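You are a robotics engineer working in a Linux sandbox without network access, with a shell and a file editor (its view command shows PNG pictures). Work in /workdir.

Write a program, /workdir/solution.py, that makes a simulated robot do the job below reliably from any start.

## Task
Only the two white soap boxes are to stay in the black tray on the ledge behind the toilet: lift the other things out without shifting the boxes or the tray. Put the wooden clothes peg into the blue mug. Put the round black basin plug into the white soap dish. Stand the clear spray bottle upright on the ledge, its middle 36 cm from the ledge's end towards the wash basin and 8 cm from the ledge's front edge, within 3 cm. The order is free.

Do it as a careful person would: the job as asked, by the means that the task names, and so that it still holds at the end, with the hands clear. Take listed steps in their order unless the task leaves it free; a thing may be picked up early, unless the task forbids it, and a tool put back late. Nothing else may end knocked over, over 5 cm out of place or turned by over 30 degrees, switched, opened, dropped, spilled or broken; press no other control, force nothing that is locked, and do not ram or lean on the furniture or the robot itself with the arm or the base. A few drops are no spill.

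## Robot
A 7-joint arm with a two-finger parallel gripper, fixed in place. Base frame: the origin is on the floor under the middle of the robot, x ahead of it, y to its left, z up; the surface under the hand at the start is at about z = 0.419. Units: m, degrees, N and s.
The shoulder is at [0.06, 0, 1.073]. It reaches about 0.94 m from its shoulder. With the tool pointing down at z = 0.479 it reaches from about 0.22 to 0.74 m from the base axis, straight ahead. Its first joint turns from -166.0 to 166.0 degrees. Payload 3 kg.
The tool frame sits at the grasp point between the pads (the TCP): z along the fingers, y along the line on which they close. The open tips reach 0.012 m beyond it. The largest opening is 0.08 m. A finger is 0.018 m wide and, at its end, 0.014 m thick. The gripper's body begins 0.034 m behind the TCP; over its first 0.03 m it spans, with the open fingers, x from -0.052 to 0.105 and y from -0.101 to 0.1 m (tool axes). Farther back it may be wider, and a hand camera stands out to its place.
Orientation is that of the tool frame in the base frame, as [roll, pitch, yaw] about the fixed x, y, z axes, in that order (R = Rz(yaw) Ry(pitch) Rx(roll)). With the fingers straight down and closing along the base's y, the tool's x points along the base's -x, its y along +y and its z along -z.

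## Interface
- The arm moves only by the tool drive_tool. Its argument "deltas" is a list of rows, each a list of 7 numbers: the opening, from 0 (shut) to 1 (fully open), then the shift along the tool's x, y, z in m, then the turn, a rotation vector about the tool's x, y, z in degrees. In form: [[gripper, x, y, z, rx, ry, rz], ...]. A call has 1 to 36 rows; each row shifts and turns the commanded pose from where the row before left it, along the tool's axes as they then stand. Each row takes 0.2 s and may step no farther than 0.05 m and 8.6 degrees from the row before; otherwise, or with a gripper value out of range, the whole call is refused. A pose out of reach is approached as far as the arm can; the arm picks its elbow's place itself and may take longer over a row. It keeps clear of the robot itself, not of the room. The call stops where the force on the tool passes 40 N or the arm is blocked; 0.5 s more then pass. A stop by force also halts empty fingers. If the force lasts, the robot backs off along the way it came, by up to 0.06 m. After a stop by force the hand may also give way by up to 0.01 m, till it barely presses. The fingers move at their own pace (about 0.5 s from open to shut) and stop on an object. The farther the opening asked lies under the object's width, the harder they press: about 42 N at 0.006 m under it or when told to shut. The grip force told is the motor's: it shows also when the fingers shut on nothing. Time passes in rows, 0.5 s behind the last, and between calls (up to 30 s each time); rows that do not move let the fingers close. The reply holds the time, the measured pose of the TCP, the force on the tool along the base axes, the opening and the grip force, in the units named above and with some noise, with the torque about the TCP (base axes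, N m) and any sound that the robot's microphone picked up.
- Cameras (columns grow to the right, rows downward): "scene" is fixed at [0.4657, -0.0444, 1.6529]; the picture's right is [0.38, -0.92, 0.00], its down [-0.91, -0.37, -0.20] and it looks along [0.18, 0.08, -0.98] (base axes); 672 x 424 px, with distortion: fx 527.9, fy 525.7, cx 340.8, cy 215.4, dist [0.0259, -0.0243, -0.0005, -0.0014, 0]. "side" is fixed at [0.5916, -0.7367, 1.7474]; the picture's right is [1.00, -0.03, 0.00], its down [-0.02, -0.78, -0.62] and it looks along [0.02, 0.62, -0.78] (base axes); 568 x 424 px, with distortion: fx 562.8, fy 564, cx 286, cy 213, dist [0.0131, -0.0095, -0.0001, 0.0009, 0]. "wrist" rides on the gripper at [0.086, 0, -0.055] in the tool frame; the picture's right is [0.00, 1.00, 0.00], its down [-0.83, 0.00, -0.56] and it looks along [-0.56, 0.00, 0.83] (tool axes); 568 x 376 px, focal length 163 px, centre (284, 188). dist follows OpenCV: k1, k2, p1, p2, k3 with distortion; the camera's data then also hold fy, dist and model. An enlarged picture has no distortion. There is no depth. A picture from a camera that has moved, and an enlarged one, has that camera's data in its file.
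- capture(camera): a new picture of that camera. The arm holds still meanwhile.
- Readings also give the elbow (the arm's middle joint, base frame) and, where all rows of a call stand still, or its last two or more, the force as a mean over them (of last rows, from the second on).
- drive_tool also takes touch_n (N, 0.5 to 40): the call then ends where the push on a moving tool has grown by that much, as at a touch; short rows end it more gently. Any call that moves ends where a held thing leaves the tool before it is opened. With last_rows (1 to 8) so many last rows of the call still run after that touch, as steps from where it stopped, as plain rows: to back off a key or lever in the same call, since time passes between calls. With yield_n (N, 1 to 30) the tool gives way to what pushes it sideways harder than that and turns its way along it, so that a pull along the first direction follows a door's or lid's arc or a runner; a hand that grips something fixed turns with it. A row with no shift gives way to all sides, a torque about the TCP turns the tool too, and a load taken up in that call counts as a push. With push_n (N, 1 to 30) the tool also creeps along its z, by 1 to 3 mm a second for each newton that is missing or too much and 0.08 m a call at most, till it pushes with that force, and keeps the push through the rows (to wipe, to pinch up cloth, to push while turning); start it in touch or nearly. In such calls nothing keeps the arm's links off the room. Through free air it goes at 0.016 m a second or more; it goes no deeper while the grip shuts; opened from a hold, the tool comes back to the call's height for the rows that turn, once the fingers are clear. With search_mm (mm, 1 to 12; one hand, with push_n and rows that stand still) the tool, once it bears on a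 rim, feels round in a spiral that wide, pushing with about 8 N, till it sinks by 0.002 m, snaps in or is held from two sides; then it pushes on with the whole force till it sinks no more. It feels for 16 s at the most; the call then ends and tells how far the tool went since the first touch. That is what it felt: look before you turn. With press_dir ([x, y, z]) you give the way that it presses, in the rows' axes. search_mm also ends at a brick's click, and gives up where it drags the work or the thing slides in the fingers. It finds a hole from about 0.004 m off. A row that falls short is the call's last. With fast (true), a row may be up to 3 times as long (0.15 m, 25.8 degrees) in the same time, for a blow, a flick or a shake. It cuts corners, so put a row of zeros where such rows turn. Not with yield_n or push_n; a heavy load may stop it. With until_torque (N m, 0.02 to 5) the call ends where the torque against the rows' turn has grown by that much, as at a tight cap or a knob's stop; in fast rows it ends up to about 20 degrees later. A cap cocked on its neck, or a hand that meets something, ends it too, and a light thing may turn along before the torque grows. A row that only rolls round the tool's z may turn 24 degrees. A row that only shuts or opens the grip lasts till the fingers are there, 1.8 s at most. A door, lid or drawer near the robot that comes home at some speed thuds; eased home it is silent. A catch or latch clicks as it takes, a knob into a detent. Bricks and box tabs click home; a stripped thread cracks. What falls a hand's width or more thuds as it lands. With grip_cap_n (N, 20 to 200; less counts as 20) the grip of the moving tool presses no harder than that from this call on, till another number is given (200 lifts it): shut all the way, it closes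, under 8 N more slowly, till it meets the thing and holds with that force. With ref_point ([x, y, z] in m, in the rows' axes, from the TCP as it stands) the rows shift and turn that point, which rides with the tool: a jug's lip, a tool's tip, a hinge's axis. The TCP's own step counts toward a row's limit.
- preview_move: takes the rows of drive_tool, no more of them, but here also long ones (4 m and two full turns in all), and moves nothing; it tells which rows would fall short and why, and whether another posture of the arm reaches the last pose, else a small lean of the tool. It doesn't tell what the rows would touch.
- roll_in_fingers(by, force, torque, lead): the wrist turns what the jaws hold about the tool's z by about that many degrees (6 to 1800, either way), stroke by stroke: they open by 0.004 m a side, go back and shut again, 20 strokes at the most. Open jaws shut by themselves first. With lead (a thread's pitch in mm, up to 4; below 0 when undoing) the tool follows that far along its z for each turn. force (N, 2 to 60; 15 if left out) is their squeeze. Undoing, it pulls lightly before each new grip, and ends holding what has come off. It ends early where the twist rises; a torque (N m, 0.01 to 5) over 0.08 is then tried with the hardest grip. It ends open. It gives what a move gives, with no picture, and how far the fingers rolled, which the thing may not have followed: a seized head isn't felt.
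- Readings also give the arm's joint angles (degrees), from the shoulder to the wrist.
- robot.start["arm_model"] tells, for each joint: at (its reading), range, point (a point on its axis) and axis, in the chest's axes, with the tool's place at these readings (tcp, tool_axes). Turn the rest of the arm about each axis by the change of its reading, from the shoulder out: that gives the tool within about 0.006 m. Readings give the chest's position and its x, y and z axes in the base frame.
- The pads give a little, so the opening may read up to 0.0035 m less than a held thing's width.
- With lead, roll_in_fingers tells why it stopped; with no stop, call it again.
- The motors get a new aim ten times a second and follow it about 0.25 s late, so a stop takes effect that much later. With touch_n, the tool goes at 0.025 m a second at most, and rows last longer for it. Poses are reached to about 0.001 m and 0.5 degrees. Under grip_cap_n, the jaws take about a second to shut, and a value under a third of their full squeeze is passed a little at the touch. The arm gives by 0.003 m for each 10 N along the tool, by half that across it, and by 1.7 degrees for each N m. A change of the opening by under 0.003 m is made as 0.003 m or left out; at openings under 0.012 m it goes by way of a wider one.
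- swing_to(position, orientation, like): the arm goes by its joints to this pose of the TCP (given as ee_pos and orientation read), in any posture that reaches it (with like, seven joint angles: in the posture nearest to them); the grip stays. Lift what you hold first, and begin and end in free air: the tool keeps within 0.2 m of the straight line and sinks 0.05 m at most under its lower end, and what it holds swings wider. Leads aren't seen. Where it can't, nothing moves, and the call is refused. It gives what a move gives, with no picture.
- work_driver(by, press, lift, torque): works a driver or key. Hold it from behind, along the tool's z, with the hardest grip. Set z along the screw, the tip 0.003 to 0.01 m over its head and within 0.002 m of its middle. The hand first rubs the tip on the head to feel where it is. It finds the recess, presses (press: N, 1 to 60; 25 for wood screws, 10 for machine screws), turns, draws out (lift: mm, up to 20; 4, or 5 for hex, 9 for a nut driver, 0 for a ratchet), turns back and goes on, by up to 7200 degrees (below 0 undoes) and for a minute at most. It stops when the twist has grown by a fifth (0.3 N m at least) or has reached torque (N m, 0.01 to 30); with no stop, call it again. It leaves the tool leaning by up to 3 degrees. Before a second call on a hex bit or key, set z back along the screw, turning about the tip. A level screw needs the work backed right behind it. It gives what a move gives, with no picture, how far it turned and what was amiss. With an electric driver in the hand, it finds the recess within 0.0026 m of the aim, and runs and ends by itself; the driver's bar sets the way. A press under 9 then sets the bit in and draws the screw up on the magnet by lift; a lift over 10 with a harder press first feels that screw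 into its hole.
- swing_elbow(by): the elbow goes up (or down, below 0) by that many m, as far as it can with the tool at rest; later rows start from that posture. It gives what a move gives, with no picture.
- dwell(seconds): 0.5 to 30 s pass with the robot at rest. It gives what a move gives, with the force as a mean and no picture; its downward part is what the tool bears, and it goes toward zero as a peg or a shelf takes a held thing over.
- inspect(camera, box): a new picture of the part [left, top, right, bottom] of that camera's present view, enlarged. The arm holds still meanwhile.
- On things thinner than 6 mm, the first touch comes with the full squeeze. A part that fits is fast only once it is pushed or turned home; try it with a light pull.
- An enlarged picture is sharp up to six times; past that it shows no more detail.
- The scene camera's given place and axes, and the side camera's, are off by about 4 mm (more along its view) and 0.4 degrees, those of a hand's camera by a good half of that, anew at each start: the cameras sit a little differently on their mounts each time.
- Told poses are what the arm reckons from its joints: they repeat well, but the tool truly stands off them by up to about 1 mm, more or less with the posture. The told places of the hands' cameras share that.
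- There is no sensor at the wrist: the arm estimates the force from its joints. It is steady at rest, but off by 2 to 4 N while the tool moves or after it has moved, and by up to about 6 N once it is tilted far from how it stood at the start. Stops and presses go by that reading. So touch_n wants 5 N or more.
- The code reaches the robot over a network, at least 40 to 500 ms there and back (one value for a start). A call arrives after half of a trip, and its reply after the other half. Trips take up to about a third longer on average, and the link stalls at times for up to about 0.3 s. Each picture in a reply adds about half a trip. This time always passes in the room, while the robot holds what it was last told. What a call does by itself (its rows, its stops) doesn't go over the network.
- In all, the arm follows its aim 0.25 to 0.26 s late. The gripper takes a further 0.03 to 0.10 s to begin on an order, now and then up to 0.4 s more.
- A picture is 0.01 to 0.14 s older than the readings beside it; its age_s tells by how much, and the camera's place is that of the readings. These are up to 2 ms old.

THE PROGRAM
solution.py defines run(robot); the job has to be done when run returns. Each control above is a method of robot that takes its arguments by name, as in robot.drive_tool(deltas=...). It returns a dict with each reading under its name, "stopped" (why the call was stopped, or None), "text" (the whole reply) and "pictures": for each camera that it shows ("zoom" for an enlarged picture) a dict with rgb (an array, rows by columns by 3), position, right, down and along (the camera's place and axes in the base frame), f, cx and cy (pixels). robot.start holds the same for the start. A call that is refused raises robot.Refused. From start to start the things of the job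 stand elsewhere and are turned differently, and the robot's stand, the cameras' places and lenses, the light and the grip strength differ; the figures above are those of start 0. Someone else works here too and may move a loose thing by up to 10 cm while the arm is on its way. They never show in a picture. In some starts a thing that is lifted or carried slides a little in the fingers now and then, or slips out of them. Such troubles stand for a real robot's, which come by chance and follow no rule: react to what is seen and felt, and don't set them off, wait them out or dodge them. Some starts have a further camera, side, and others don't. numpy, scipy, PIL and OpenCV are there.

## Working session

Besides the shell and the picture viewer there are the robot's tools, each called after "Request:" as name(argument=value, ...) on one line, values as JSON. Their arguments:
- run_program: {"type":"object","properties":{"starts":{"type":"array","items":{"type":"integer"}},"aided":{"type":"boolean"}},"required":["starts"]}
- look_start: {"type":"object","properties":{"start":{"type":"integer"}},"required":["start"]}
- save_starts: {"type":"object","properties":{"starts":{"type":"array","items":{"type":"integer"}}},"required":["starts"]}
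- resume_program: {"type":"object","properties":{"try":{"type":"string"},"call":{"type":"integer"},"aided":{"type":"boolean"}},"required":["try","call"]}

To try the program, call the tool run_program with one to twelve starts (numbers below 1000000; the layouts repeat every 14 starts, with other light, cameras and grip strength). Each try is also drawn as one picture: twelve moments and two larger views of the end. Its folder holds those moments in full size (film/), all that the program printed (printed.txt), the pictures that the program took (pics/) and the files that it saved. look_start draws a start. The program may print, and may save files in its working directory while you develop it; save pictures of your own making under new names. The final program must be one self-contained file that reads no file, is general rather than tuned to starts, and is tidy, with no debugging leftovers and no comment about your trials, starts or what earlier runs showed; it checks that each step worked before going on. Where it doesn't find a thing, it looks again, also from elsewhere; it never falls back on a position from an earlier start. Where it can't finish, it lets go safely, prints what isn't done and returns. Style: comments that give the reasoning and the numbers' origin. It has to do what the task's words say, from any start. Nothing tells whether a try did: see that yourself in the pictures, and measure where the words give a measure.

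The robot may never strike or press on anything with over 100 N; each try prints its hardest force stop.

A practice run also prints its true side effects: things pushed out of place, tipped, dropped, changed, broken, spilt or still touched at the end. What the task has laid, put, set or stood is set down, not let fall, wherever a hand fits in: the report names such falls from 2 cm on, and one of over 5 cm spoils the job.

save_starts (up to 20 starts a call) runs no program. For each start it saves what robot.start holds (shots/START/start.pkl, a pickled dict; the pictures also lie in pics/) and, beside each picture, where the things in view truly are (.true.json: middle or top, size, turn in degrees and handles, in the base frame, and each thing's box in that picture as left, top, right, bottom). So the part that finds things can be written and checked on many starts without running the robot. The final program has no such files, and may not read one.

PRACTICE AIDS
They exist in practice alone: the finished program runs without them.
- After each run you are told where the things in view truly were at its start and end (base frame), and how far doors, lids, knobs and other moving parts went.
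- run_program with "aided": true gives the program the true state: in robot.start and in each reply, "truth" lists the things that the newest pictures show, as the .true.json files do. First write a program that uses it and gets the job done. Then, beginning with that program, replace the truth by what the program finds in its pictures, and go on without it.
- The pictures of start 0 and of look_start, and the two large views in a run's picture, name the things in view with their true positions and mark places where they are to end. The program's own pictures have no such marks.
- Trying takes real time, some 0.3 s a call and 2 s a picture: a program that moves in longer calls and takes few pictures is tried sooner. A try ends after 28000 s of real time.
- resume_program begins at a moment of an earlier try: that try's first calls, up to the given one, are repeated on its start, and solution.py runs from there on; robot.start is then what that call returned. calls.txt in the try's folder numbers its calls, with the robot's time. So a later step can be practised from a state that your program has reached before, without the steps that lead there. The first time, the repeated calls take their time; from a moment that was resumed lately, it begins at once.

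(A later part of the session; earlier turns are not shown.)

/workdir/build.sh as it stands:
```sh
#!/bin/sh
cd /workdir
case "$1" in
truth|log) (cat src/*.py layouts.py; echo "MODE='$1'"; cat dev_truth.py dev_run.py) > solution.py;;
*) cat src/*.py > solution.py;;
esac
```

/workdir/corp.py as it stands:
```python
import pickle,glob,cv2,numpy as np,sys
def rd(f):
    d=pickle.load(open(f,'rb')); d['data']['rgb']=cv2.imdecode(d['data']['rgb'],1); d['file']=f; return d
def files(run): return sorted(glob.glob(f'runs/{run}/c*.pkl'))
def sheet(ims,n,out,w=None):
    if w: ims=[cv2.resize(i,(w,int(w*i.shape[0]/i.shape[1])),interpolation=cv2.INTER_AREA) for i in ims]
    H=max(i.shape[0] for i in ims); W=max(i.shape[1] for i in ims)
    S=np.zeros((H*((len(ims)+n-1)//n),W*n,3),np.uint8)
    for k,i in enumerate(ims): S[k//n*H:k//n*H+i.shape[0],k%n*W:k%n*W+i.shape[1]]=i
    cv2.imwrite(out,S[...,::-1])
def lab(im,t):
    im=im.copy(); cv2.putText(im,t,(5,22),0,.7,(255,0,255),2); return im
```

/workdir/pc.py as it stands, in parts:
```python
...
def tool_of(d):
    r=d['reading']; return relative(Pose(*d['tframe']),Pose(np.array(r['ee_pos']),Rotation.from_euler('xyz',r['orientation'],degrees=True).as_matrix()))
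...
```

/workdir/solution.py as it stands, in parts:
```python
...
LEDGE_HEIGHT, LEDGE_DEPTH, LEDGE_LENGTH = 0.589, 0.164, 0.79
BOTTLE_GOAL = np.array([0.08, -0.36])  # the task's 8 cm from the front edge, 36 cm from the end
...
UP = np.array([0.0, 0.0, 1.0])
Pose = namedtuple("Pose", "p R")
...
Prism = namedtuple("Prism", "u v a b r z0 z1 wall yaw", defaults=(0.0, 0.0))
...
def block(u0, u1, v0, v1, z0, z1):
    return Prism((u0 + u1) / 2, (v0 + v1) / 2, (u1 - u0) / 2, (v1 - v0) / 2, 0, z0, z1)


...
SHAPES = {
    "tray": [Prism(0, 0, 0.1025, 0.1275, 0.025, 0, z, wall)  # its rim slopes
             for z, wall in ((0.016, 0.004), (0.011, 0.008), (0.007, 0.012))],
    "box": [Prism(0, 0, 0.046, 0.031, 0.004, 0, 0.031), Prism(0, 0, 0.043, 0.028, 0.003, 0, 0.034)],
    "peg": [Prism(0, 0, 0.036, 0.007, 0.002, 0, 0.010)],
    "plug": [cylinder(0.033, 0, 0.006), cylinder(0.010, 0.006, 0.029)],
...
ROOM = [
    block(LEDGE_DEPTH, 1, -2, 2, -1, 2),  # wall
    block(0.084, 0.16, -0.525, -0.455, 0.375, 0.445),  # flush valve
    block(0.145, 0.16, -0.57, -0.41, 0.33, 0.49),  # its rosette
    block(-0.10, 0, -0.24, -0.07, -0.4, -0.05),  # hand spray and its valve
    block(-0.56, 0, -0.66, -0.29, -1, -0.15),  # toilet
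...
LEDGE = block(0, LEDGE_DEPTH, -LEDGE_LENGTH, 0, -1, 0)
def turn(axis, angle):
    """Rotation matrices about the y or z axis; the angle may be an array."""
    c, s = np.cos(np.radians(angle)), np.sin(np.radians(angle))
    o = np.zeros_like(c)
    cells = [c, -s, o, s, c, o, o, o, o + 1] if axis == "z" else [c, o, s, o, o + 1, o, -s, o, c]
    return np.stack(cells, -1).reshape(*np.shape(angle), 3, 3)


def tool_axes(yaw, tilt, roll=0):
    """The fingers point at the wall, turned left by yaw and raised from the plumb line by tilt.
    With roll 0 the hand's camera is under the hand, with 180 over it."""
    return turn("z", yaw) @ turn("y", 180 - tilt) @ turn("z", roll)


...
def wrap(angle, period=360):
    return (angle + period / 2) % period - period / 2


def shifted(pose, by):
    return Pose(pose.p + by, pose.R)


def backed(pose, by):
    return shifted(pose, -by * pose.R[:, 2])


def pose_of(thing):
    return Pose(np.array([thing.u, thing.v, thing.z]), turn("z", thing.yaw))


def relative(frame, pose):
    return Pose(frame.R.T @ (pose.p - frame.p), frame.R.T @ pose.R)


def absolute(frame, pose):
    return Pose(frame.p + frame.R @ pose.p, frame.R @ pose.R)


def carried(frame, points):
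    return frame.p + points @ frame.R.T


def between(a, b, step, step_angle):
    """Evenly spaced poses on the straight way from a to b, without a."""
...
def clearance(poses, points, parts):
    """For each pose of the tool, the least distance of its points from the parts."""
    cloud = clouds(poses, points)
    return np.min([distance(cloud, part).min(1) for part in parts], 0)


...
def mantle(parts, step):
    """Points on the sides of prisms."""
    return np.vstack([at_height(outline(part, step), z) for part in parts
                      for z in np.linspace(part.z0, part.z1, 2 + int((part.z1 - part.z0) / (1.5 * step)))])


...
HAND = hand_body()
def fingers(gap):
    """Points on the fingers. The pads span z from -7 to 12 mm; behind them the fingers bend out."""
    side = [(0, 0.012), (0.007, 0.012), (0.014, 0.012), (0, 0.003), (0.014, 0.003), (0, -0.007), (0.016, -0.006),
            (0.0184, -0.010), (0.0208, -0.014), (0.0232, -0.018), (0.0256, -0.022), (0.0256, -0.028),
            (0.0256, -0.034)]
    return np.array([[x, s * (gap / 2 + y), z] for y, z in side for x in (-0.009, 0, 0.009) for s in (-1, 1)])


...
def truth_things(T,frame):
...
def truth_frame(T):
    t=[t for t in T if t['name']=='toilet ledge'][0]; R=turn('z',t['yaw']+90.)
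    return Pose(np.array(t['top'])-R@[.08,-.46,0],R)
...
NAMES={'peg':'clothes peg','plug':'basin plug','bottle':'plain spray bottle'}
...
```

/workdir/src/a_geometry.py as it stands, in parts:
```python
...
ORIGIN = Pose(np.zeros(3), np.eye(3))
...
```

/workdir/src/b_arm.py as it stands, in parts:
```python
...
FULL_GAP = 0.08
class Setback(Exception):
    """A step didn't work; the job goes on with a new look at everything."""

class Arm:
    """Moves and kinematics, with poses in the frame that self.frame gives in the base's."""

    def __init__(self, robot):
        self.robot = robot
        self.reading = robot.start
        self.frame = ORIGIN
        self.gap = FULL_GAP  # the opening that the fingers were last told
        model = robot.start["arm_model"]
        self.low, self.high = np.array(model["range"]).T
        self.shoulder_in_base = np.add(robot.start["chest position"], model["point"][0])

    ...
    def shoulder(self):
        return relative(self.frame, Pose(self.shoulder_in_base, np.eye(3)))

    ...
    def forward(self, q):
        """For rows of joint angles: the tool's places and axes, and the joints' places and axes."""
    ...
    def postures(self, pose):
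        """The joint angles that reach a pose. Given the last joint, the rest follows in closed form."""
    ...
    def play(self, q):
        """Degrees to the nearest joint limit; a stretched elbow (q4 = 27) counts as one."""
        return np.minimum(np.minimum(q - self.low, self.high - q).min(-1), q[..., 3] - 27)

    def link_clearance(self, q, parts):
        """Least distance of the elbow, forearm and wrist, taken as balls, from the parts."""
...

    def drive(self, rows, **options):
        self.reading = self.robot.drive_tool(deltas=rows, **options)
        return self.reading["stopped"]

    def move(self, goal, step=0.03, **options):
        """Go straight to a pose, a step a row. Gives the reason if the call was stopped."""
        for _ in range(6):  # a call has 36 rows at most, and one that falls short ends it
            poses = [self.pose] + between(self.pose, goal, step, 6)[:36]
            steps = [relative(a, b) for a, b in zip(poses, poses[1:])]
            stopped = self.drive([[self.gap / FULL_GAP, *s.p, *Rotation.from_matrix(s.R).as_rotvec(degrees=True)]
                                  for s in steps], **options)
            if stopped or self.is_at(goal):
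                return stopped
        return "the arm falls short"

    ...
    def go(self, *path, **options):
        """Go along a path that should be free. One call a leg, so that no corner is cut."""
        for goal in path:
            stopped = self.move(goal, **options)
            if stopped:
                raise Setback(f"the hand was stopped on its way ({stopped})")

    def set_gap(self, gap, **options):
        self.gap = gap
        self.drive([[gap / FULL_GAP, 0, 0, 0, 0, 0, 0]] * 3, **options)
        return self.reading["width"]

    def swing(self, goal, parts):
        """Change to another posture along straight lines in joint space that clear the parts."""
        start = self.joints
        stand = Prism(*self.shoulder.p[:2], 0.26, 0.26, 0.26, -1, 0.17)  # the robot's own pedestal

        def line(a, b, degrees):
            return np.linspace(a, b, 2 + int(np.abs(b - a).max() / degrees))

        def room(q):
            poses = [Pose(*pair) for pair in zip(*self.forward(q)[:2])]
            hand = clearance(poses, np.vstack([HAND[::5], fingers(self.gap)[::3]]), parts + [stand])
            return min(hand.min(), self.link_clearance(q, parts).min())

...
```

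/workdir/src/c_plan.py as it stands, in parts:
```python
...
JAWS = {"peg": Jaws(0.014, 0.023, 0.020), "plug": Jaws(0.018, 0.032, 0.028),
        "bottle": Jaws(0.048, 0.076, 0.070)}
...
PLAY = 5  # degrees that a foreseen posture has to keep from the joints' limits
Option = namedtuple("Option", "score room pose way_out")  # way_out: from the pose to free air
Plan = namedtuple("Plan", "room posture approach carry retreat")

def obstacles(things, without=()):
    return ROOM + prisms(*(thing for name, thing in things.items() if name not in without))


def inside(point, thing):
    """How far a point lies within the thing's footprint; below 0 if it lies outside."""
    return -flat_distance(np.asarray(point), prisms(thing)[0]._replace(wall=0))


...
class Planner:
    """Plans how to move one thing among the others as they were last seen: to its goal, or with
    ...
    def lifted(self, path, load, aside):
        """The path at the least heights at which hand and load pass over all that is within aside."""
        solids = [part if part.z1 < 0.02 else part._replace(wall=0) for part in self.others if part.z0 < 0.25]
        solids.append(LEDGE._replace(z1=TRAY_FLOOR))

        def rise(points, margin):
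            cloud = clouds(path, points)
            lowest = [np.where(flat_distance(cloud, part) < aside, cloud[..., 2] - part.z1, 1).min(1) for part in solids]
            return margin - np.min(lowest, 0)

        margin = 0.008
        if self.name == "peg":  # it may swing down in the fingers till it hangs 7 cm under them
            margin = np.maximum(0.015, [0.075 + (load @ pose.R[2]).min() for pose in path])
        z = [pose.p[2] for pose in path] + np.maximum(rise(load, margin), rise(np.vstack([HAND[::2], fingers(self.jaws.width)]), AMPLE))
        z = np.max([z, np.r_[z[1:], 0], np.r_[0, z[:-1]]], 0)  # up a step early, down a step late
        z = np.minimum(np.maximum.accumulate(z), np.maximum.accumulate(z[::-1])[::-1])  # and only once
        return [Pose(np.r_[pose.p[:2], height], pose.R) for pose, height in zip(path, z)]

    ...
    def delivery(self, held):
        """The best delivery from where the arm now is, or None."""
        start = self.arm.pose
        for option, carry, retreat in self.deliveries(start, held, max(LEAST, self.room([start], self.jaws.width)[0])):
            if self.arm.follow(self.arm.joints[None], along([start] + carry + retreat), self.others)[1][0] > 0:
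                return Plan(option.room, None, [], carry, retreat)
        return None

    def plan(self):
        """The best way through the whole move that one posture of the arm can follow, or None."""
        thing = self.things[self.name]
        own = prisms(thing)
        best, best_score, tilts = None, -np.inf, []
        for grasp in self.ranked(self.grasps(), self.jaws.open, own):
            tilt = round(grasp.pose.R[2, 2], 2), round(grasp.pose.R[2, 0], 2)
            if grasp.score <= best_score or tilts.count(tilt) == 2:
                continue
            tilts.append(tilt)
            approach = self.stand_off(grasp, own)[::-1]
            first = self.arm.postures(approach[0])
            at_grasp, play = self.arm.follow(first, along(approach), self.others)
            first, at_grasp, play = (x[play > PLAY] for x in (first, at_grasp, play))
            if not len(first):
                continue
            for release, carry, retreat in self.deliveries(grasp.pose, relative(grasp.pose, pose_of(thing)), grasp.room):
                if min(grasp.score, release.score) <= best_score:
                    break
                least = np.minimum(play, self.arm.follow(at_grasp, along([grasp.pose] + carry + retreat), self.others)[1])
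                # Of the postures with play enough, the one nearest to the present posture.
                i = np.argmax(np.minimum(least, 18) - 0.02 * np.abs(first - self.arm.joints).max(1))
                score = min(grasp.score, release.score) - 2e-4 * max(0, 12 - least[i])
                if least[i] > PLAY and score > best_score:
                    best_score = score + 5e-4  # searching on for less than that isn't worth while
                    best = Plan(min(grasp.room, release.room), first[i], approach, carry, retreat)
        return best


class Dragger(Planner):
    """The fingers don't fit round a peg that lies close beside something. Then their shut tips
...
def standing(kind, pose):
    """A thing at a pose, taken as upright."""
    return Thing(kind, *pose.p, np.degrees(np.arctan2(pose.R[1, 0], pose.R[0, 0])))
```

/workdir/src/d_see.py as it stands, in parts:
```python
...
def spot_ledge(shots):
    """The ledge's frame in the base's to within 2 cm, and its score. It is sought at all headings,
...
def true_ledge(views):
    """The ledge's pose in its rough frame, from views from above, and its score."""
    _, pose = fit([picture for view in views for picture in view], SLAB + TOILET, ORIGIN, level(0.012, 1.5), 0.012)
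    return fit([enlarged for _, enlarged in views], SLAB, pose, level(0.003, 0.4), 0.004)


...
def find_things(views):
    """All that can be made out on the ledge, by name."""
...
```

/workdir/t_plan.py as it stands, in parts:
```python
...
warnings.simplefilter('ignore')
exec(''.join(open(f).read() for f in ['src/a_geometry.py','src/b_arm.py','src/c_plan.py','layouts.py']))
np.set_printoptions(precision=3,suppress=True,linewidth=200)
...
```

```bash
cd /workdir && python3 - <<'EOF'
s=open('src/b_arm.py').read()
a=s.index('    def drive(self, rows')
b=s.index('    def move(self, goal')
s=s[:a]+'''    def drive(self, rows, **options):
        try:
            self.reading = self.robot.drive_tool(deltas=rows, **options)
        except self.robot.Refused as refusal:
            return str(refusal)
        return self.reading["stopped"]

'''+s[b:]
a=s.index('    def swing(self, goal, parts)')
s=s[:a]+'''    def room(self, q, parts):
        """For rows of joint angles: the clearance of the arm and the empty hand from the parts, and of
        the hand from the robot's own pedestal and column."""
        own = [Prism(*self.shoulder.p[:2], r, r, r, -1, top) for r, top in ((0.26, 0.17), (0.13, 0.6))]
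        poses = [Pose(*pair) for pair in zip(*self.forward(q)[:2])]
        hand = clearance(poses, np.vstack([HAND[::5], fingers(self.gap)[::3]]), parts + own)
        return np.minimum(hand, self.link_clearance(q, parts))

    def free_way(self, goal, parts):
        """Postures from the present one to the goal, between which straight lines in joint space have
        4 cm to spare, or nearly as much as the two ends have. Where the direct line hasn't, the way
        bends through a posture drawn by chance, with the shortest detours tried first."""
        start = self.joints
        wanted = np.clip(0.8 * self.room(np.array([start, goal]), parts).min(), 0.005, 0.04)
        bends = (start + self.chance.uniform(0.1, 0.9, (800, 1)) * (goal - start)
                 + self.chance.uniform(5, 50, (800, 1)) * self.chance.standard_normal((800, 7)))
        bends = bends[(self.play(bends) > 10) & (self.room(bends, parts) > 0.06)]
        bends = sorted(bends, key=lambda bend: np.linalg.norm(bend - start) + np.linalg.norm(bend - goal))
        for way in [[start, goal]] + [[start, bend, goal] for bend in bends]:
            if self.room(hops(way, 3), parts).min() >= wanted:
                return way
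        raise Setback("there is no free way to the next posture")

    def swing(self, goal, parts):
        """Change to another posture. In hops of 50 degrees, swing_to has no cause to leave the line
        that was checked."""
        for q in hops(self.free_way(goal, parts), 50):
            p, R, _, _ = self.forward(q[None])
            p, R = absolute(self.frame, Pose(p[0], R[0]))
            try:
                self.reading = self.robot.swing_to(position=p, like=q,
                                                   orientation=Rotation.from_matrix(R).as_euler("xyz", degrees=True))
            except self.robot.Refused as refusal:
                raise Setback(f"a swing was refused ({refusal})") from None
            if self.reading["stopped"] or np.abs(self.joints - q).max() > 25:
                raise Setback("a swing ended in another posture")
'''
s=s.replace('''class Arm:
''','''def hops(way, degrees):
    """Postures along straight lines through those of the way, without the first."""
    return np.vstack([np.linspace(a, b, 2 + int(np.abs(b - a).max() / degrees))[1:] for a, b in zip(way, way[1:])])


class Arm:
''')
s=s.replace('''        model = robot.start["arm_model"]
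''','''        self.chance = np.random.default_rng(0)
        model = robot.start["arm_model"]
''')
open('src/b_arm.py','w').write(s)

s=open('src/c_plan.py').read()
s=s.replace('''        margin = 0.008
        if self.name == "peg":  # it may swing down in the fingers till it hangs 7 cm under them
''','''        # The bottle is watched at each step, and the less it can fall the better. The plug may sink by
        # its knob's height unseen. The peg may swing down till it hangs 7 cm under the fingers.
        margin = 0.008 if self.name == "bottle" else 0.014
        if self.name == "peg":
''').replace("margin = np.maximum(0.015, [","margin = np.maximum(margin, [")
open('src/c_plan.py','w').write(s)
EOF
cat > src/e_job.py <<'EOF'


# ------------------------------------------------------------------------------------------------
# The job
# ------------------------------------------------------------------------------------------------

# In the order that leaves the most room: the plug has to be gone before the bottle can pass low
# behind the boxes.
TASKS = {"peg": "the peg isn't seen in the mug", "plug": "the plug isn't seen in the soap dish",
         "bottle": "the bottle isn't seen standing at its place"}
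VESSELS = {"peg": "mug", "plug": "dish"}

TOUCH = 7  # N; the force reading is off by up to 4 N while the arm moves
GRIP = 40  # N; about the gripper's usual squeeze, and a limit for a stronger one
GOOD = 0.003  # clearance with which a plan is taken without looking for another
MOVED = 0.008  # two sightings of a thing at rest differ by up to 6 mm, along the line of sight
SLID = {"bottle": 0.004, "peg": 0.009}  # the same for a held thing; the peg is seen end on
ROUNDS = 14  # three moves, and setbacks to spare

# Stretches of the ledge (from v to v) that one look from above takes in.
STRETCHES = [(-LEDGE_LENGTH, -0.27), (-0.33, 0.03)]
UNSEEN = block(-0.06, LEDGE_DEPTH, -LEDGE_LENGTH, 0.02, 0, 0.22)  # all that may stand on the ledge


def drift(kind, a, b):
    """How far any part of a thing moves between two of its poses."""
    body = mantle(SHAPES[kind], 0.03)
    return np.linalg.norm(carried(a, body) - carried(b, body), axis=1).max()


def has_moved(was, seen):
    """Whether a standing thing is gone or elsewhere. Only the peg's turn matters to the hand."""
    if seen is None:
        return True
    return drift(was.kind, pose_of(was), pose_of(seen if was.kind == "peg" else seen._replace(yaw=was.yaw))) > MOVED


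class Job:
    def __init__(self, robot):
        self.robot = robot
        self.arm = Arm(robot)
        self.eyes = Eyes(robot, self.arm)
        self.things = {}  # as last seen or put down
        self.ledge_measured = False

    def solids(self):
        return (obstacles(self.things) if self.things else ROOM + [UNSEEN]) + [LEDGE]

    def find_ledge(self):
        """Set the arm's frame roughly. Where the cameras don't show the ledge, the arm turns aside,
        out of their way and to a new view."""
        start, shots = self.arm.pose, self.robot.start["pictures"]
        for yaw in (0, 35, -35):
            if yaw:
                self.arm.go(absolute(Pose(ORIGIN.p, turn("z", yaw)), start), touch_n=2 * TOUCH)
                shots = {camera: self.robot.capture(camera=camera)["pictures"][camera] for camera in shots}
            score, frame = spot_ledge(list(shots.values()))
            if score > GLIMPSED:
                self.arm.frame = frame
                return
        raise Setback("the ledge can't be found")

    def withdraw(self):
        """Back the empty hand out of a tight place, each step the way with the most clearance."""
        arm, hand = self.arm, np.vstack([HAND, fingers(self.arm.gap)])
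        for _ in range(4):
            if clearance([arm.pose], hand, self.solids())[0] > 0.03:
                return
            goals = [backed(arm.pose, 0.04)] + [shifted(arm.pose, turn("y", -lean) @ (0.04 * UP)) for lean in (0, 45, 90)]
            arm.move(max(goals, key=lambda goal: clearance(between(arm.pose, goal, 0.005, 7), hand, self.solids()).mean()),
                     step=0.005, touch_n=2 * TOUCH)

    def go_over(self, v):
        """Bring the open hand over the ledge, as far in as is easily reached. Tilted by 34 degrees, it
        has its camera looking straight down, and the arm leans away from the wall."""
        arm = self.arm
        for u in (-0.01, -0.04, -0.07, -0.1):
            q = arm.postures(Pose(np.array([u, v, 0.29]), tool_axes(0, 34, 180)))
            q = q[(arm.play(q) > PLAY) & (arm.link_clearance(q, self.solids()) > 0.03)]
            if len(q):
                self.withdraw()
                arm.swing(q[np.argmax(np.minimum(arm.play(q), 25) - 0.1 * np.abs(q - arm.joints).max(1))], self.solids())
                if arm.gap < FULL_GAP:
                    arm.set_gap(FULL_GAP)
                return
        raise Setback("a viewpoint is out of reach")

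    def calibrate(self):
        """Over the ledge, the black pads show against the light wall."""
        for v in (-0.3, -0.15, -0.6):
            self.go_over(v)
            if self.eyes.calibrate():
                return

    def survey(self):
        """Look at the whole ledge from above, and again from other places while anything is missing."""
        found = {}
        for aside in (0.02, -0.05, 0.09):
            views = []
            for v0, v1 in STRETCHES:
                self.go_over((v0 + v1) / 2 + aside)
                views.append([self.eyes.take(), self.eyes.take(mantle([block(-0.05, LEDGE_DEPTH, v0, v1, 0, 0.1)], 0.1))])
            found.update(find_things(views))
            if not self.ledge_measured:
                score, ledge = true_ledge(views)
                self.ledge_measured = score > GLIMPSED
                if self.ledge_measured:
                    self.arm.frame = absolute(self.arm.frame, ledge)
                    found = {name: standing(thing.kind, relative(ledge, pose_of(thing))) for name, thing in found.items()}
            if self.ledge_measured and len(found) == len(NAMES):
                break
        self.things = found

    def is_done(self, name):
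        if name not in self.things or VESSELS.get(name, name) not in self.things:
            return False
        foot = pose_of(self.things[name]).p
        if name == "bottle":  # the task's 3 cm, less the error of sight
            return np.linalg.norm(foot[:2] - BOTTLE_GOAL) < 0.022
        return inside(foot, self.things[VESSELS[name]]) > (0.028 if name == "plug" else 0)  # the plug's radius is 33 mm

    def choose(self, names):
        """The first move with clearance enough; failing that, the one with the most."""
        found = []
        for name in names:
            planner = Planner(self.arm, self.things, name)
            plan = planner.plan()
            if plan:
                found.append((planner, plan))
                if plan.room >= GOOD:
                    break
        if found:
            return max(found, key=lambda pair: pair[1].room)
        planner = Dragger(self.arm, self.things)
        plan = planner.plan() if "peg" in names else None
        if plan is None:
            raise Setback("there is no free way to move anything")
        return planner, plan

    def reach(self, planner, plan):
        """Go in to a thing in short steps, with a look after each, since it may be moved at any time.
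        Gives the thing as last seen and the way that the hand came."""
        arm, planned = self.arm, self.things[planner.name]
        arm.swing(plan.posture, self.solids())
        arm.set_gap(planner.jaws.open)
        far, near, grasp = plan.approach
        way = [far]
        arm.go(far)
        try:
            for pose in between(far, near, 0.04, 90) + between(near, grasp, 0.014, 90) + [None]:
                seen = self.eyes.track(planned)
                if has_moved(planned, seen):
                    raise Setback(f"the {planner.name} isn't where it was")
                if pose:
                    way.append(shifted(pose, pose_of(seen).p - pose_of(planned).p))
                    stopped = arm.move(way[-1], touch_n=TOUCH)
                    # At the grasp itself the fingertips may touch the floor.
                    if stopped and arm.pose.p[2] - grasp.p[2] > 0.003 or stopped and planner.name == "bottle":
                        raise Setback(f"the hand met something on its way to the {planner.name}")
        except Setback:
            arm.go(*way[-2::-1])
            raise
        return seen, way

    def drag(self, planner, plan):
        self.reach(planner, plan)
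        self.arm.move(shifted(plan.carry[0], self.arm.pose.p - plan.approach[-1].p), step=0.003, touch_n=2 * TOUCH)
        self.arm.go(*plan.retreat)

    def transfer(self, planner, plan):
        arm, name, jaws = self.arm, planner.name, planner.jaws
        seen, way = self.reach(planner, plan)
        # The pads give, and so does the plug's knob: the opening reads up to 7 mm less.
        if not -0.008 < arm.set_gap(0, grip_cap_n=GRIP) - jaws.width < 0.003:
            arm.set_gap(jaws.open)
            arm.go(*way[::-1])
            raise Setback(f"the fingers missed the {name}")
        held = relative(arm.pose, pose_of(seen))
        held = self.see_hold(name, Pose(held.p * [1, 0, 1], held.R))  # the fingers have centred it
        park = False
        for _ in range(8):
            held, trouble = self.carry(name, held, plan)
            if not trouble:
                return
            print(f"Carrying the {name}: {trouble}.")
            if not self.holds(name):
                break
            # Pads within 1 cm of the bottle's shoulder call for a new grip.
            park = park or (name == "bottle" and relative(held, ORIGIN).p[2] > 0.108)
            plan = None if park else Planner(arm, self.things, name).delivery(held)
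            park = plan is None
            plan = plan or Planner(arm, self.things, name, park=True).delivery(held)
            if plan is None:
                break
        self.let_go(name, held)
        raise Setback(f"the {name} has to be taken up again")

    def holds(self, name):
        return self.arm.reading["width"] > JAWS[name].width - 0.009

    def see_hold(self, name, held):
        """The held thing's pose in the tool's frame, as seen or else as it was. The black plug, squeezed
        between black pads, has no outline to go by."""
        return (name in SLID and self.eyes.hold(name, held)) or held

    def carry(self, name, held, plan):
        """Carry and put down, watching the hold. Gives the hold and what went wrong, if anything."""
        arm = self.arm
        *route, release = plan.carry
        route = between(arm.pose, route[0], 0.02, 90) + route[1:]
        # The bottle passes low, so a slide has to be seen within a step. The others have more room.
        looks = range(len(route) - 1, -1, -1 if name == "bottle" else -3)
        for i, pose in enumerate(route):
            stopped = arm.move(pose, step=0.008)
            if not self.holds(name):
                return held, "it slipped out"
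            seen = self.see_hold(name, held) if stopped or i in looks else held
            if stopped or drift(name, held, seen) > SLID.get(name, 1):
                return seen, stopped or "it slid in the fingers"
        vessel = VESSELS.get(name)
        if vessel and not plan.parks:
            seen = self.eyes.track(self.things[vessel])
            if has_moved(self.things[vessel], seen):
                self.things[vessel] = seen or self.eyes.seek(vessel, self.things) or self.things[vessel]
                return held, f"the {vessel} isn't where it was"
        # Down till it stands, which may come early by the margin of the carry; the arm gives by 2 mm
        # before the touch is felt. The peg hangs free in the mug.
        arm.move(shifted(release, -0.0025 * UP * (name != "peg")), step=0.005, touch_n=TOUCH)
        if not self.holds(name):
            return held, "it slipped out"
        if arm.pose.p[2] - release.p[2] > 0.01:
            return self.see_hold(name, held), "it met something on the way down"
        self.release(name, held)
        arm.go(*plan.retreat, step=0.015)
        return held, None

    def release(self, name, held):
        self.things[name] = standing(name, absolute(self.arm.pose, held))
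        self.arm.set_gap(JAWS[name].loose)

    def let_go(self, name, held):
        """Lower what is still held till something bears it, and open."""
        arm = self.arm
        if self.holds(name):
            height = carried(absolute(arm.pose, held), mantle(SHAPES[name], 0.01))[:, 2].min()
            arm.move(shifted(arm.pose, -height * UP), step=0.005, touch_n=TOUCH)
        self.release(name, held)

    def work(self):
        """Look, move one thing, and look again, till the ledge is as it should be. Gives the boxes and
        the tray as they were first seen."""
        to_stay = []
        for _ in range(ROUNDS):
            try:
                self.survey()
                to_stay = to_stay or [thing for thing in self.things.values() if thing.kind in ("box", "tray")]
                names = [name for name in TASKS if not self.is_done(name)
                         and name in self.things and VESSELS.get(name, name) in self.things]
                if not names:
                    break
                planner, plan = self.choose(names)
                (self.drag if isinstance(planner, Dragger) else self.transfer)(planner, plan)
            except Setback as setback:
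                print(f"Setback: {setback}.")
        return to_stay

    def run(self):
        to_stay = []
        try:
            self.find_ledge()
            self.calibrate()
            to_stay = self.work()
            self.withdraw()
        except Setback as setback:
            print(f"Giving up: {setback}.")
        faults = [TASKS[name] for name in TASKS if not self.is_done(name)]
        faults += [f"a {was.kind} isn't seen at its place" for was in to_stay
                   if all(has_moved(was, now) for now in self.things.values() if now.kind == was.kind)]
        print(f"Not done: {'; '.join(faults)}." if faults else "Done: only the soap boxes are left in the tray.")


def run(robot):
    Job(robot).run()
EOF
python3 - <<'EOF'
s=open('/workdir/src/c_plan.py').read()
s=s.replace('Plan = namedtuple("Plan", "room posture approach carry retreat")','Plan = namedtuple("Plan", "room parks posture approach carry retreat")')
s=s.replace('Plan(option.room, None,','Plan(option.room, self.park, None,').replace('Plan(min(grasp.room, release.room), first[i]','Plan(min(grasp.room, release.room), self.park, first[i]')
open('/workdir/src/c_plan.py','w').write(s)
EOF
cat > dev_truth.py <<'EOF'

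import sys,warnings,time
warnings.simplefilter('ignore')
def eul(p):
    a=Rotation.from_matrix(p.R).as_euler('ZYZ',degrees=True); return '(%.0f,%.0f,%.0f)'%(a[0],180-a[1],a[2])
np.set_printoptions(precision=4,suppress=True,linewidth=200)
TNAMES={'peg':'clothes peg','plug':'basin plug','bottle':'plain spray bottle'}
class Logged:
    def __init__(s,robot):
        s.r=robot; s.start=robot.start; s.Refused=robot.Refused; s.last={}; s.now={}; s.T=[]; s.frame=None; s.n=0; s.ee=robot.start['ee_pos']; s.grip=0
        s.note('start',robot.start)
    def note(s,name,rep):
        T=rep.get('truth')
        if rep.get('stopped'): print('  [%d %s] stopped:'%(s.n,name),rep['stopped'][:70],'F',np.round(rep.get('force',0),1))
        if 'ee_pos' in rep:
            if rep['grip_force']>5 and s.grip<=5: print('  [%d] grip %.0f N width %.4f'%(s.n,rep['grip_force'],rep['width']))
            s.ee=rep['ee_pos']; s.grip=rep['grip_force']
        for line in rep.get('text','').split('\n'):
            if 'sound' in line.lower() or 'thud' in line.lower(): print('  [%d] %s'%(s.n,line[:120]))
        if not T: return
        s.T=T
        if s.frame is None:
            if not any(t['name']=='toilet ledge' for t in T): return
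            s.frame=truth_frame(T)
        ee=s.frame.R.T@(np.array(s.ee)-s.frame.p)
        for k,t in truth_things(T,s.frame).items():
            o=s.last.get(k); s.now[k]=t
            if o is None or np.abs(np.subtract(t[1:4],o[1:4])).max()>.0015 or abs(wrap(t.yaw-o.yaw))>3:
                if o is not None and not (k in TNAMES and s.grip>5 and np.linalg.norm(ee-t[1:4])<(.16 if k=='bottle' else .08)): print('  [%d %s t=%s] TRUTH %s'%(s.n,name,rep.get('time'),k),np.round(o[1:],3),'->',np.round(t[1:],3),'tcp',ee.round(3))
                s.last[k]=t
    def __getattr__(s,name):
        f=getattr(s.r,name)
        def g(**k):
            s.n+=1; rep=f(**k); s.note(name,rep); return rep
        return g
class Saving(Eyes):
    tag=''; extra=None
    def take(s,points=None):
        p=super().take(points); d=dict(p.data); d['rgb']=cv2.imencode('.png',d['rgb'])[1]
        pickle.dump(dict(data=d,tag=s.tag,extra=s.extra,T=s.robot.T,now={k:tuple(v) for k,v in s.robot.now.items()},frame=tuple(s.arm.frame),tframe=s.robot.frame and tuple(s.robot.frame),corr=tuple(s.correction),reading={k:s.arm.reading[k] for k in('ee_pos','orientation','width','joint angles','time')},gap=s.arm.gap),open('c%03d.pkl'%s.robot.n,'wb'))
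        s.tag=''; s.extra=None
        return p
    def calibrate(s): s.tag='pads'; return super().calibrate()
    def track(s,thing): s.tag='track '+thing.kind; s.extra=tuple(thing); return super().track(thing)
    def seek(s,*a): s.tag='seek'; return super().seek(*a)
    def hold(s,name,held):
        s.tag='hold '+name; s.extra=tuple(held); h=super().hold(name,held)
        if h is None: print('  [%d] hold not seen'%s.robot.n)
        return h
Eyes=Saving
SCORES={}
def spy(name,key):
    f=globals()[name]
    def g(*a):
        r=f(*a); SCORES.setdefault(key(*a),[]).append(r[0]); return r
    globals()[name]=g
spy('spot_ledge',lambda *a:'spot'); spy('true_ledge',lambda *a:'ledge'); spy('search',lambda v,k,t:k); spy('near_by',lambda p,t:'t_'+t.kind); spy('in_hand',lambda p,n,*a:'h_'+n)
class DevJob(Job):
    def survey(s):
        super().survey(); r=s.robot; out=''
        if r.frame:
            e=standing('',relative(r.frame,s.arm.frame)); out='frame %.1f %.1f %.2f |'%(1000*e.u,1000*e.v,e.yaw)
            for k,t in s.things.items():
                t=standing(t.kind,relative(r.frame,absolute(s.arm.frame,pose_of(t)))); c=[x for x in r.now.values() if x.kind==t.kind]
                if c: x=min(c,key=lambda x:abs(x.v-t.v)); out+=' %s %.0f,%.0f'%(k[:4],1000*(t.u-x.u),1000*(t.v-x.v))
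        print('[%d] survey'%r.n,[n for n in NAMES if n not in s.things] or '',out)
    def choose(s,names):
        planner,plan=super().choose(names)
        print('[%d]'%s.robot.n,type(planner).__name__, planner.name, 'room %.1f' % (plan.room * 1000), eul(plan.approach[-1]), eul(plan.carry[-1])); return planner,plan
EOF
cat > dev_run.py <<'EOF'

def run(robot):
    out=sys.stdout; sys.stdout=open('log.txt','w',buffering=1); t=time.time()
    st=dict(robot.start); pickle.dump(st,open('start.pkl','wb'))
    DevJob(Logged(robot)).run(); print('min scores',{k:round(float(min(v)),2) for k,v in SCORES.items()}); print('real time %.0f cpu %.0f'%(time.time()-t,time.process_time()))
EOF
./build.sh log && python3 -c "import solution" && python3 -m pyflakes src/*.py 2>/dev/null | head -0; ./build.sh && python3 -m pyflakes solution.py; ./build.sh log
```

```text
python3.13: No module named pyflakes
```

```bash
cd /workdir && python3 - <<'EOF'
s=open('src/e_job.py').read()
a=s.index("                    way.append(shifted(pose, pose_of(seen)")
b=s.index('                        raise Setback(f"the hand met something on its way to')
s=s[:a]+'''                    offset = pose_of(seen).p - pose_of(planned).p
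                    way.append(shifted(pose, offset))
                    # A touch at the grasp itself is that of the fingertips on the floor.
                    if arm.move(way[-1], touch_n=TOUCH) and np.linalg.norm(arm.pose.p - grasp.p - offset) > 0.003:
'''+s[b:]
open('src/e_job.py','w').write(s)
EOF
./build.sh log
```

```text
(no output)
```

Request:
run_program(starts=[0,41], aided=true)

```text
start 0: the program ran to its end; ended at 296 s after 259 calls; force stops 0; side effects: none; picture: runs/014_start0/film.png
truly, at the start (base frame, m): clothes peg middle [0.665, 0.211, 0.598], turned 0.0 degrees; mug middle [0.728, -0.199, 0.636], turned 0.0 degrees; plain spray bottle middle [0.755, 0.3, 0.675], turned -110.0 degrees; toilet ledge top [0.713, -0.11, 0.589], turned -90.0 degrees; basin plug middle [0.745, 0.215, 0.608], turned -90.0 degrees; soap dish middle [0.7, -0.099, 0.601], turned 0.0 degrees; flush button middle [0.735, -0.14, 0.998], slid to -0.0 (shut 0.0, open 0.012)
truly, at the end (base frame, m): clothes peg middle [0.724, -0.202, 0.63], turned 149.0 degrees; mug middle [0.728, -0.199, 0.636], turned 0.0 degrees; plain spray bottle middle [0.713, -0.012, 0.671], turned -95.0 degrees; toilet ledge top [0.713, -0.11, 0.589], turned -90.0 degrees; basin plug middle [0.702, -0.099, 0.613], turned -140.0 degrees; soap dish middle [0.7, -0.099, 0.601], turned 0.0 degrees; plain spray trigger middle [0.715, 0.013, 0.763], turned to -0.0 degrees (shut 0.0, open 22.0); plain spray head middle [0.713, -0.006, 0.695], turned -95.0 degrees; soap box middle [0.675, 0.282, 0.61], turned 0.0 degrees; soap box middle [0.675, 0.148, 0.61], turned 0.0 degrees; tray middle [0.692, 0.216, 0.597], turned -90.0 degrees; flush button middle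 [0.735, -0.14, 0.998], slid to -0.0 (shut 0.0, open 0.012); hand spray middle [0.568, 0.252, 0.445], turned -90.0 degrees
truly, parts that move: flush button slides from 0 (shut) to 12 (open) mm: -0 at the start, -0 to -0 on the way, -0 at the end; beige jaw turns from 0 (shut) to 16 (open) degrees: -0 at the start, -0 to -0 on the way, -0 at the end; dispenser key slides from 0 (shut) to 8 (open) mm: -0 at the start, -0 to -0 on the way, -0 at the end; plain spray trigger turns from 0 (shut) to 22 (open) degrees: -0 at the start, -0 to -0 on the way, -0 at the end; angle valve knob turns from 0 (shut) to 90 (open) degrees: 90 at the start, 90 to 90 on the way, 90 at the end; toilet lid turns from 0 (shut) to 99 (open) degrees: -0 at the start, -0 to -0 on the way, -0 at the end; toilet seat turns from 0 (shut) to 97 (open) degrees: -0 at the start, -0 to -0 on the way, -0 at the end

start 41: the program ran to its end; ended at 389 s after 282 calls; force stops 0; side effects: none; picture: runs/014_start41/film.png
truly, at the start (base frame, m): clothes peg middle [0.497, 0.372, 0.598], turned 45.0 degrees; mug middle [0.831, 0.127, 0.636], turned 45.0 degrees; plain spray bottle middle [0.499, 0.499, 0.675], turned -65.0 degrees; toilet ledge top [0.759, 0.179, 0.589], turned -45.0 degrees; basin plug middle [0.552, 0.431, 0.608], turned -45.0 degrees; soap dish middle [0.741, 0.178, 0.601], turned 45.0 degrees; flush button middle [0.795, 0.173, 0.998], slid to -0.0 (shut 0.0, open 0.012)
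truly, at the end (base frame, m): clothes peg middle [0.836, 0.123, 0.632], turned -135.0 degrees; mug middle [0.831, 0.127, 0.636], turned 45.0 degrees; plain spray bottle middle [0.689, 0.248, 0.671], turned -55.0 degrees; toilet ledge top [0.759, 0.179, 0.589], turned -45.0 degrees; basin plug middle [0.744, 0.179, 0.613], turned -95.0 degrees; soap dish middle [0.741, 0.178, 0.601], turned 45.0 degrees; plain spray trigger middle [0.675, 0.268, 0.763], turned to -0.0 degrees (shut 0.0, open 22.0); plain spray head middle [0.685, 0.253, 0.695], turned -55.0 degrees; soap box middle [0.455, 0.429, 0.61], turned 45.0 degrees; soap box middle [0.549, 0.335, 0.61], turned 45.0 degrees; tray middle [0.512, 0.395, 0.597], turned -45.0 degrees; flush button middle [0.795, 0.173, 0.998], slid to -0.0 (shut 0.0, open 0.012); hand spray trigger middle [0.43, 0.362, 0.465], turned to -0.0 degrees (shut 0.0, open 10.0); hand spray middle [0.4, 0.332, 0.445], turned -45.0 degrees
truly, parts that move: flush button slides from 0 (shut) to 12 (open) mm: -0 at the start, -0 to -0 on the way, -0 at the end; dispenser key slides from 0 (shut) to 8 (open) mm: -0 at the start, -0 to -0 on the way, -0 at the end; plain spray trigger turns from 0 (shut) to 22 (open) degrees: -0 at the start, -0 to -0 on the way, -0 at the end; beige jaw turns from 0 (shut) to 16 (open) degrees: -0 at the start, -0 to -0 on the way, -0 at the end; hand spray trigger turns from 0 (shut) to 10 (open) degrees: -0 at the start, -0 to -0 on the way, -0 at the end; angle valve knob turns from 0 (shut) to 90 (open) degrees: 90 at the start, 90 to 90 on the way, 90 at the end; toilet lid turns from 0 (shut) to 99 (open) degrees: -0 at the start, -0 to -0 on the way, -0 at the end; toilet seat turns from 0 (shut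) to 97 (open) degrees: -0 at the start, -0 to -0 on the way, -0 at the end
```

```bash
cd /workdir && for d in runs/014_*; do echo == $d; cut -c1-260 $d/log.txt; done
```

```text
== runs/014_start0
[12] survey  frame 2.2 -1.7 -0.13 | tray 2,-1 mug 2,-0 disp 1,2 bott 1,-0 dish 2,-0 box 2,-1 othe 2,-1 plug 2,-1 peg 2,-1
[12] Planner peg room 6.7 (0,55,180) (-20,15,0)
  [30] grip 42 N width 0.0127
  [89 drive_tool t=105.4] TRUTH peg [  0.082  -0.551   0.019 161.   ] -> [  0.089  -0.555   0.007 149.   ] tcp [ 0.082 -0.551  0.089]
[103] survey  frame 2.2 -1.7 -0.13 | tray 2,-1 mug 2,-0 disp 1,3 bott 1,-0 dish 2,0 box 2,-1 othe 2,-1 plug 2,-1 peg -10,6
[103] Planner plug room 7.0 (20,20,0) (-30,20,0)
  [122] grip 42 N width 0.0119
  [151 drive_tool] stopped: stopped in row 7: the force on the tool changed by as much as was aske F [1.3 1.9 0.6]
[165] survey  frame 2.2 -1.7 -0.13 | tray 2,-1 mug 2,-0 disp 1,2 bott 1,-0 dish 1,0 box 2,-1 othe 2,-2 plug 2,-0 peg -10,6
[165] Planner bottle room 8.6 (-25,80,180) (-10,80,180)
  [183] grip 41 N width 0.0437
Carrying the bottle: it slid in the fingers.
Carrying the bottle: it slid in the fingers.
  [247 drive_tool] stopped: stopped in row 3: the force on the tool changed by as much as was aske F [1.1 2.6 1. ]
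[259] survey  frame 2.2 -1.7 -0.13 | tray 2,-1 mug 2,-0 disp 1,2 bott 1,-0 dish 2,0 box 2,-1 othe 1,-1 plug 2,-1 peg -10,6
Done: only the soap boxes are left in the tray.
min scores {'spot': 0.36, 'tray': 0.53, 'mug': 0.55, 'dispenser': 0.59, 'bottle': 0.44, 'dish': 0.8, 'box': 0.73, 'plug': 0.51, 'peg': 0.57, 'ledge': 0.53, 't_peg': 0.75, 'h_peg': 0.66, 't_mug': 0.65, 't_plug': 0.33, 't_dish': 0.55, 't_bottle': 0.36, 'h_bottle
real time 379 cpu 32
== runs/014_start41
[11] survey  frame 2.1 -1.6 -0.46 | tray -1,-1 mug 0,-1 disp -3,2 bott -1,-2 dish -0,-0 box -1,-2 othe -1,-1 plug -1,-1 peg -1,-2
[11] Planner peg room 3.5 (0,25,180) (-20,50,0)
  [18 drive_tool t=36.4] TRUTH peg [ 0.031 -0.134  0.004  0.   ] -> [ 0.004 -0.124  0.004 -8.   ] tcp [-0.013 -0.137  0.072]
Setback: the peg isn't where it was.
[30] survey  frame 2.1 -1.6 -0.46 | tray -0,-2 mug 0,-2 disp -2,1 bott -1,-2 dish -0,-1 box -0,-2 othe -0,-2 plug -1,-2 peg -1,-2
[30] Planner peg room 4.2 (-1,30,180) (-10,45,-0)
  [52] grip 33 N width 0.0127
  [112 drive_tool t=164.4] TRUTH peg [  0.084  -0.556   0.046 171.   ] -> [   0.095   -0.558    0.007 -180.   ] tcp [ 0.077 -0.553  0.109]
[125] survey  frame 2.1 -1.6 -0.46 | tray -1,-1 mug 0,-1 disp -3,3 bott -1,-2 dish -0,-0 box -1,-2 othe -1,-1 plug -1,-1 peg -19,10
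[125] Planner plug room 7.2 (20,20,0) (-30,20,-0)
  [144] grip 31 N width 0.0125
  [174 drive_tool] stopped: stopped in row 7: the force on the tool changed by as much as was aske F [-1.3  0.7  1.3]
[187] survey  frame 2.1 -1.6 -0.46 | tray -0,-2 mug 0,-1 disp -3,2 bott -0,-3 dish -0,-1 box -1,-3 othe -1,-1 plug 0,-1 peg -19,9
[187] Planner bottle room 8.6 (-25,80,180) (-15,80,180)
  [208] grip 31 N width 0.0446
  [265 drive_tool] stopped: stopped in row 1: the force on the tool changed by as much as was aske F [-2.4 -1.   2. ]
[282] survey  frame 2.1 -1.6 -0.46 | tray -0,-2 mug 0,-1 disp -3,3 bott 0,-1 dish -0,-0 box -2,-2 othe -1,-1 plug 0,-0 peg -19,10
Done: only the soap boxes are left in the tray.
min scores {'spot': 0.39, 'tray': 0.49, 'mug': 0.53, 'dispenser': 0.6, 'bottle': 0.47, 'dish': 0.8, 'box': 0.73, 'plug': 0.47, 'peg': 0.55, 'ledge': 0.47, 't_peg': 0.74, 'h_peg': 0.64, 't_mug': 0.5, 't_plug': 0.34, 't_dish': 0.53, 't_bottle': 0.34, 'h_bottle':
real time 481 cpu 47
```

View /workdir/runs/014_start41/film.png

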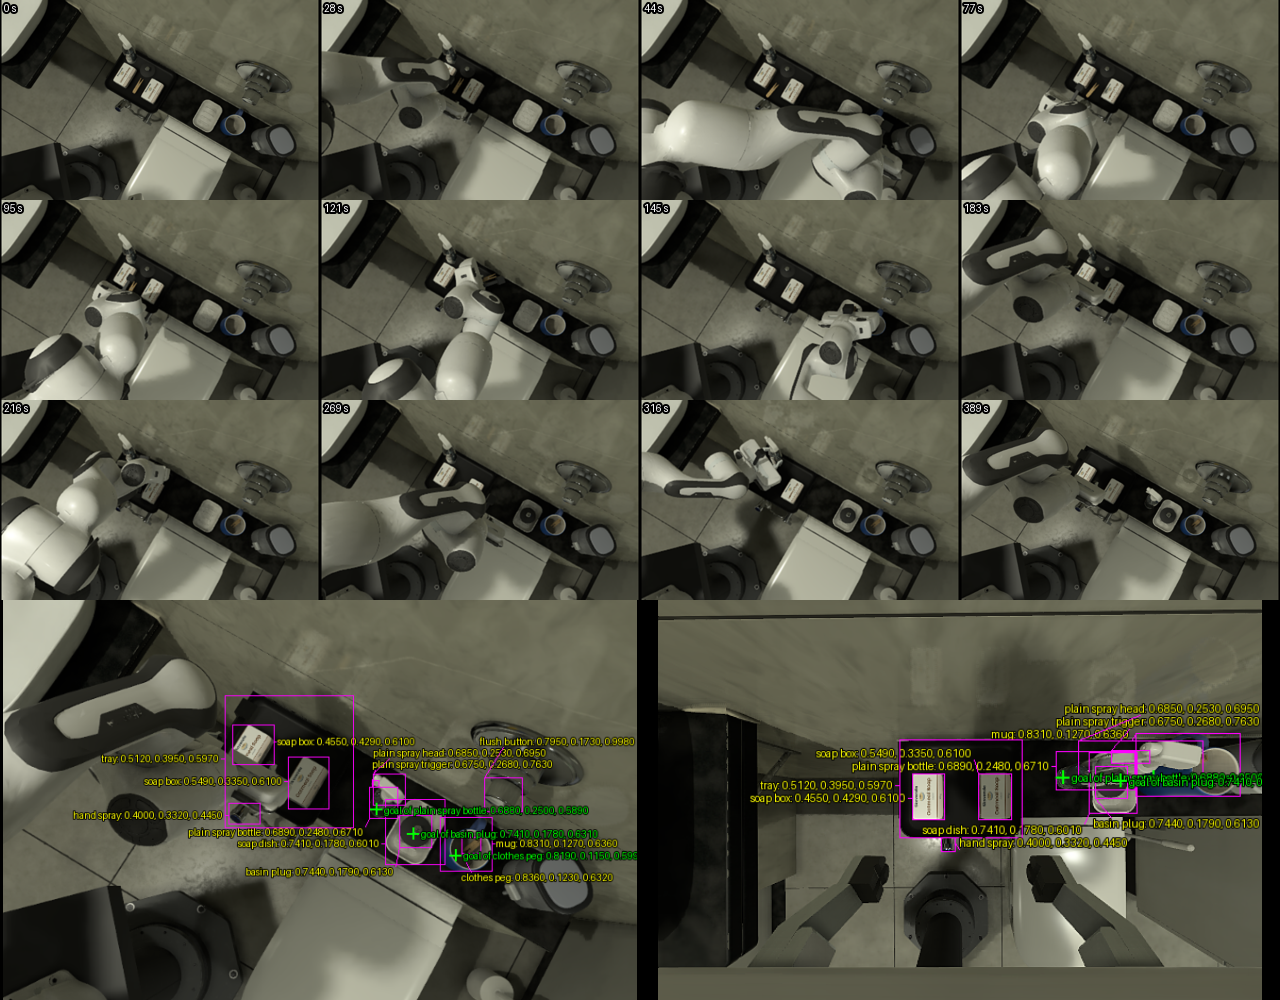

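```bash
cd /workdir && sed -n 259,283p runs/014_start41/calls.txt | tr '\n' ';'; ls runs/014_start41/c2[5-8]*.pkl | tr '\n' ' '; python3 - <<'EOF'
from pc import *
for f in files('014_start41')[-8:-3]:
    d=rd(f); print(f,d['tag'],tool_of(d).p*1000,np.array(d['reading']['joint angles']),np.array(d['now']['bottle'][1:4])*1000)
EOF
```

```text
259 356.3 s inspect;260 357.8 s drive_tool;261 358.3 s inspect;262 359.8 s drive_tool;263 360.1 s inspect;264 361.9 s drive_tool;265 363.2 s drive_tool;266 364.8 s drive_tool;267 366.4 s drive_tool;268 367.9 s drive_tool;269 370.0 s swing_to;270 371.9 s swing_to;271 373.8 s swing_to;272 375.6 s swing_to;273 377.6 s swing_to;274 379.4 s swing_to;275 381.1 s drive_tool;276 381.4 s capture;277 381.9 s inspect;278 383.9 s swing_to;279 385.6 s swing_to;280 387.6 s swing_to;281 388.0 s capture;282 388.5 s inspect;runs/014_start41/c251.pkl runs/014_start41/c253.pkl runs/014_start41/c255.pkl runs/014_start41/c257.pkl runs/014_start41/c259.pkl runs/014_start41/c261.pkl runs/014_start41/c263.pkl runs/014_start41/c276.pkl runs/014_start41/c277.pkl runs/014_start41/c281.pkl runs/014_start41/c282.pkl runs/014_start41/c257.pkl hold bottle [ 116.63 -362.28   96.9 ] [  73.7   89.6  -51.2   96.5 -159.2   55.4   49.5] [ 119.6  -362.42   11.  ]
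runs/014_start41/c259.pkl hold bottle [ 103.55 -361.36   98.4 ] [  74.8   89.1  -50.8   99.9 -159.3   58.3   50.5] [ 106.16 -361.71   13.  ]
runs/014_start41/c261.pkl hold bottle [  90.61 -361.71   97.2 ] [  75.7   88.9  -50.6  102.4 -159.4   59.6   50.7] [  92.73 -362.42   12.  ]
runs/014_start41/c263.pkl hold bottle [  76.75 -362.14   96.9 ] [  77.    89.3  -50.5  105.1 -158.5   61.6   52. ] [  80.   -362.42   11.  ]
runs/014_start41/c276.pkl  [ -11.43 -516.78  290.1 ] [-10.6  31.9  18.4 112.3  47.7  16.5  94.6] [  79.29 -361.71    0.  ]
```

```bash
cd /workdir && sed -i 's/"""Over the ledge, the black pads show against the light wall."""/"""From over the ledge, the black pads show against the lighter floor and toilet."""/' src/e_job.py && ./build.sh log
```

```text
(no output)
```

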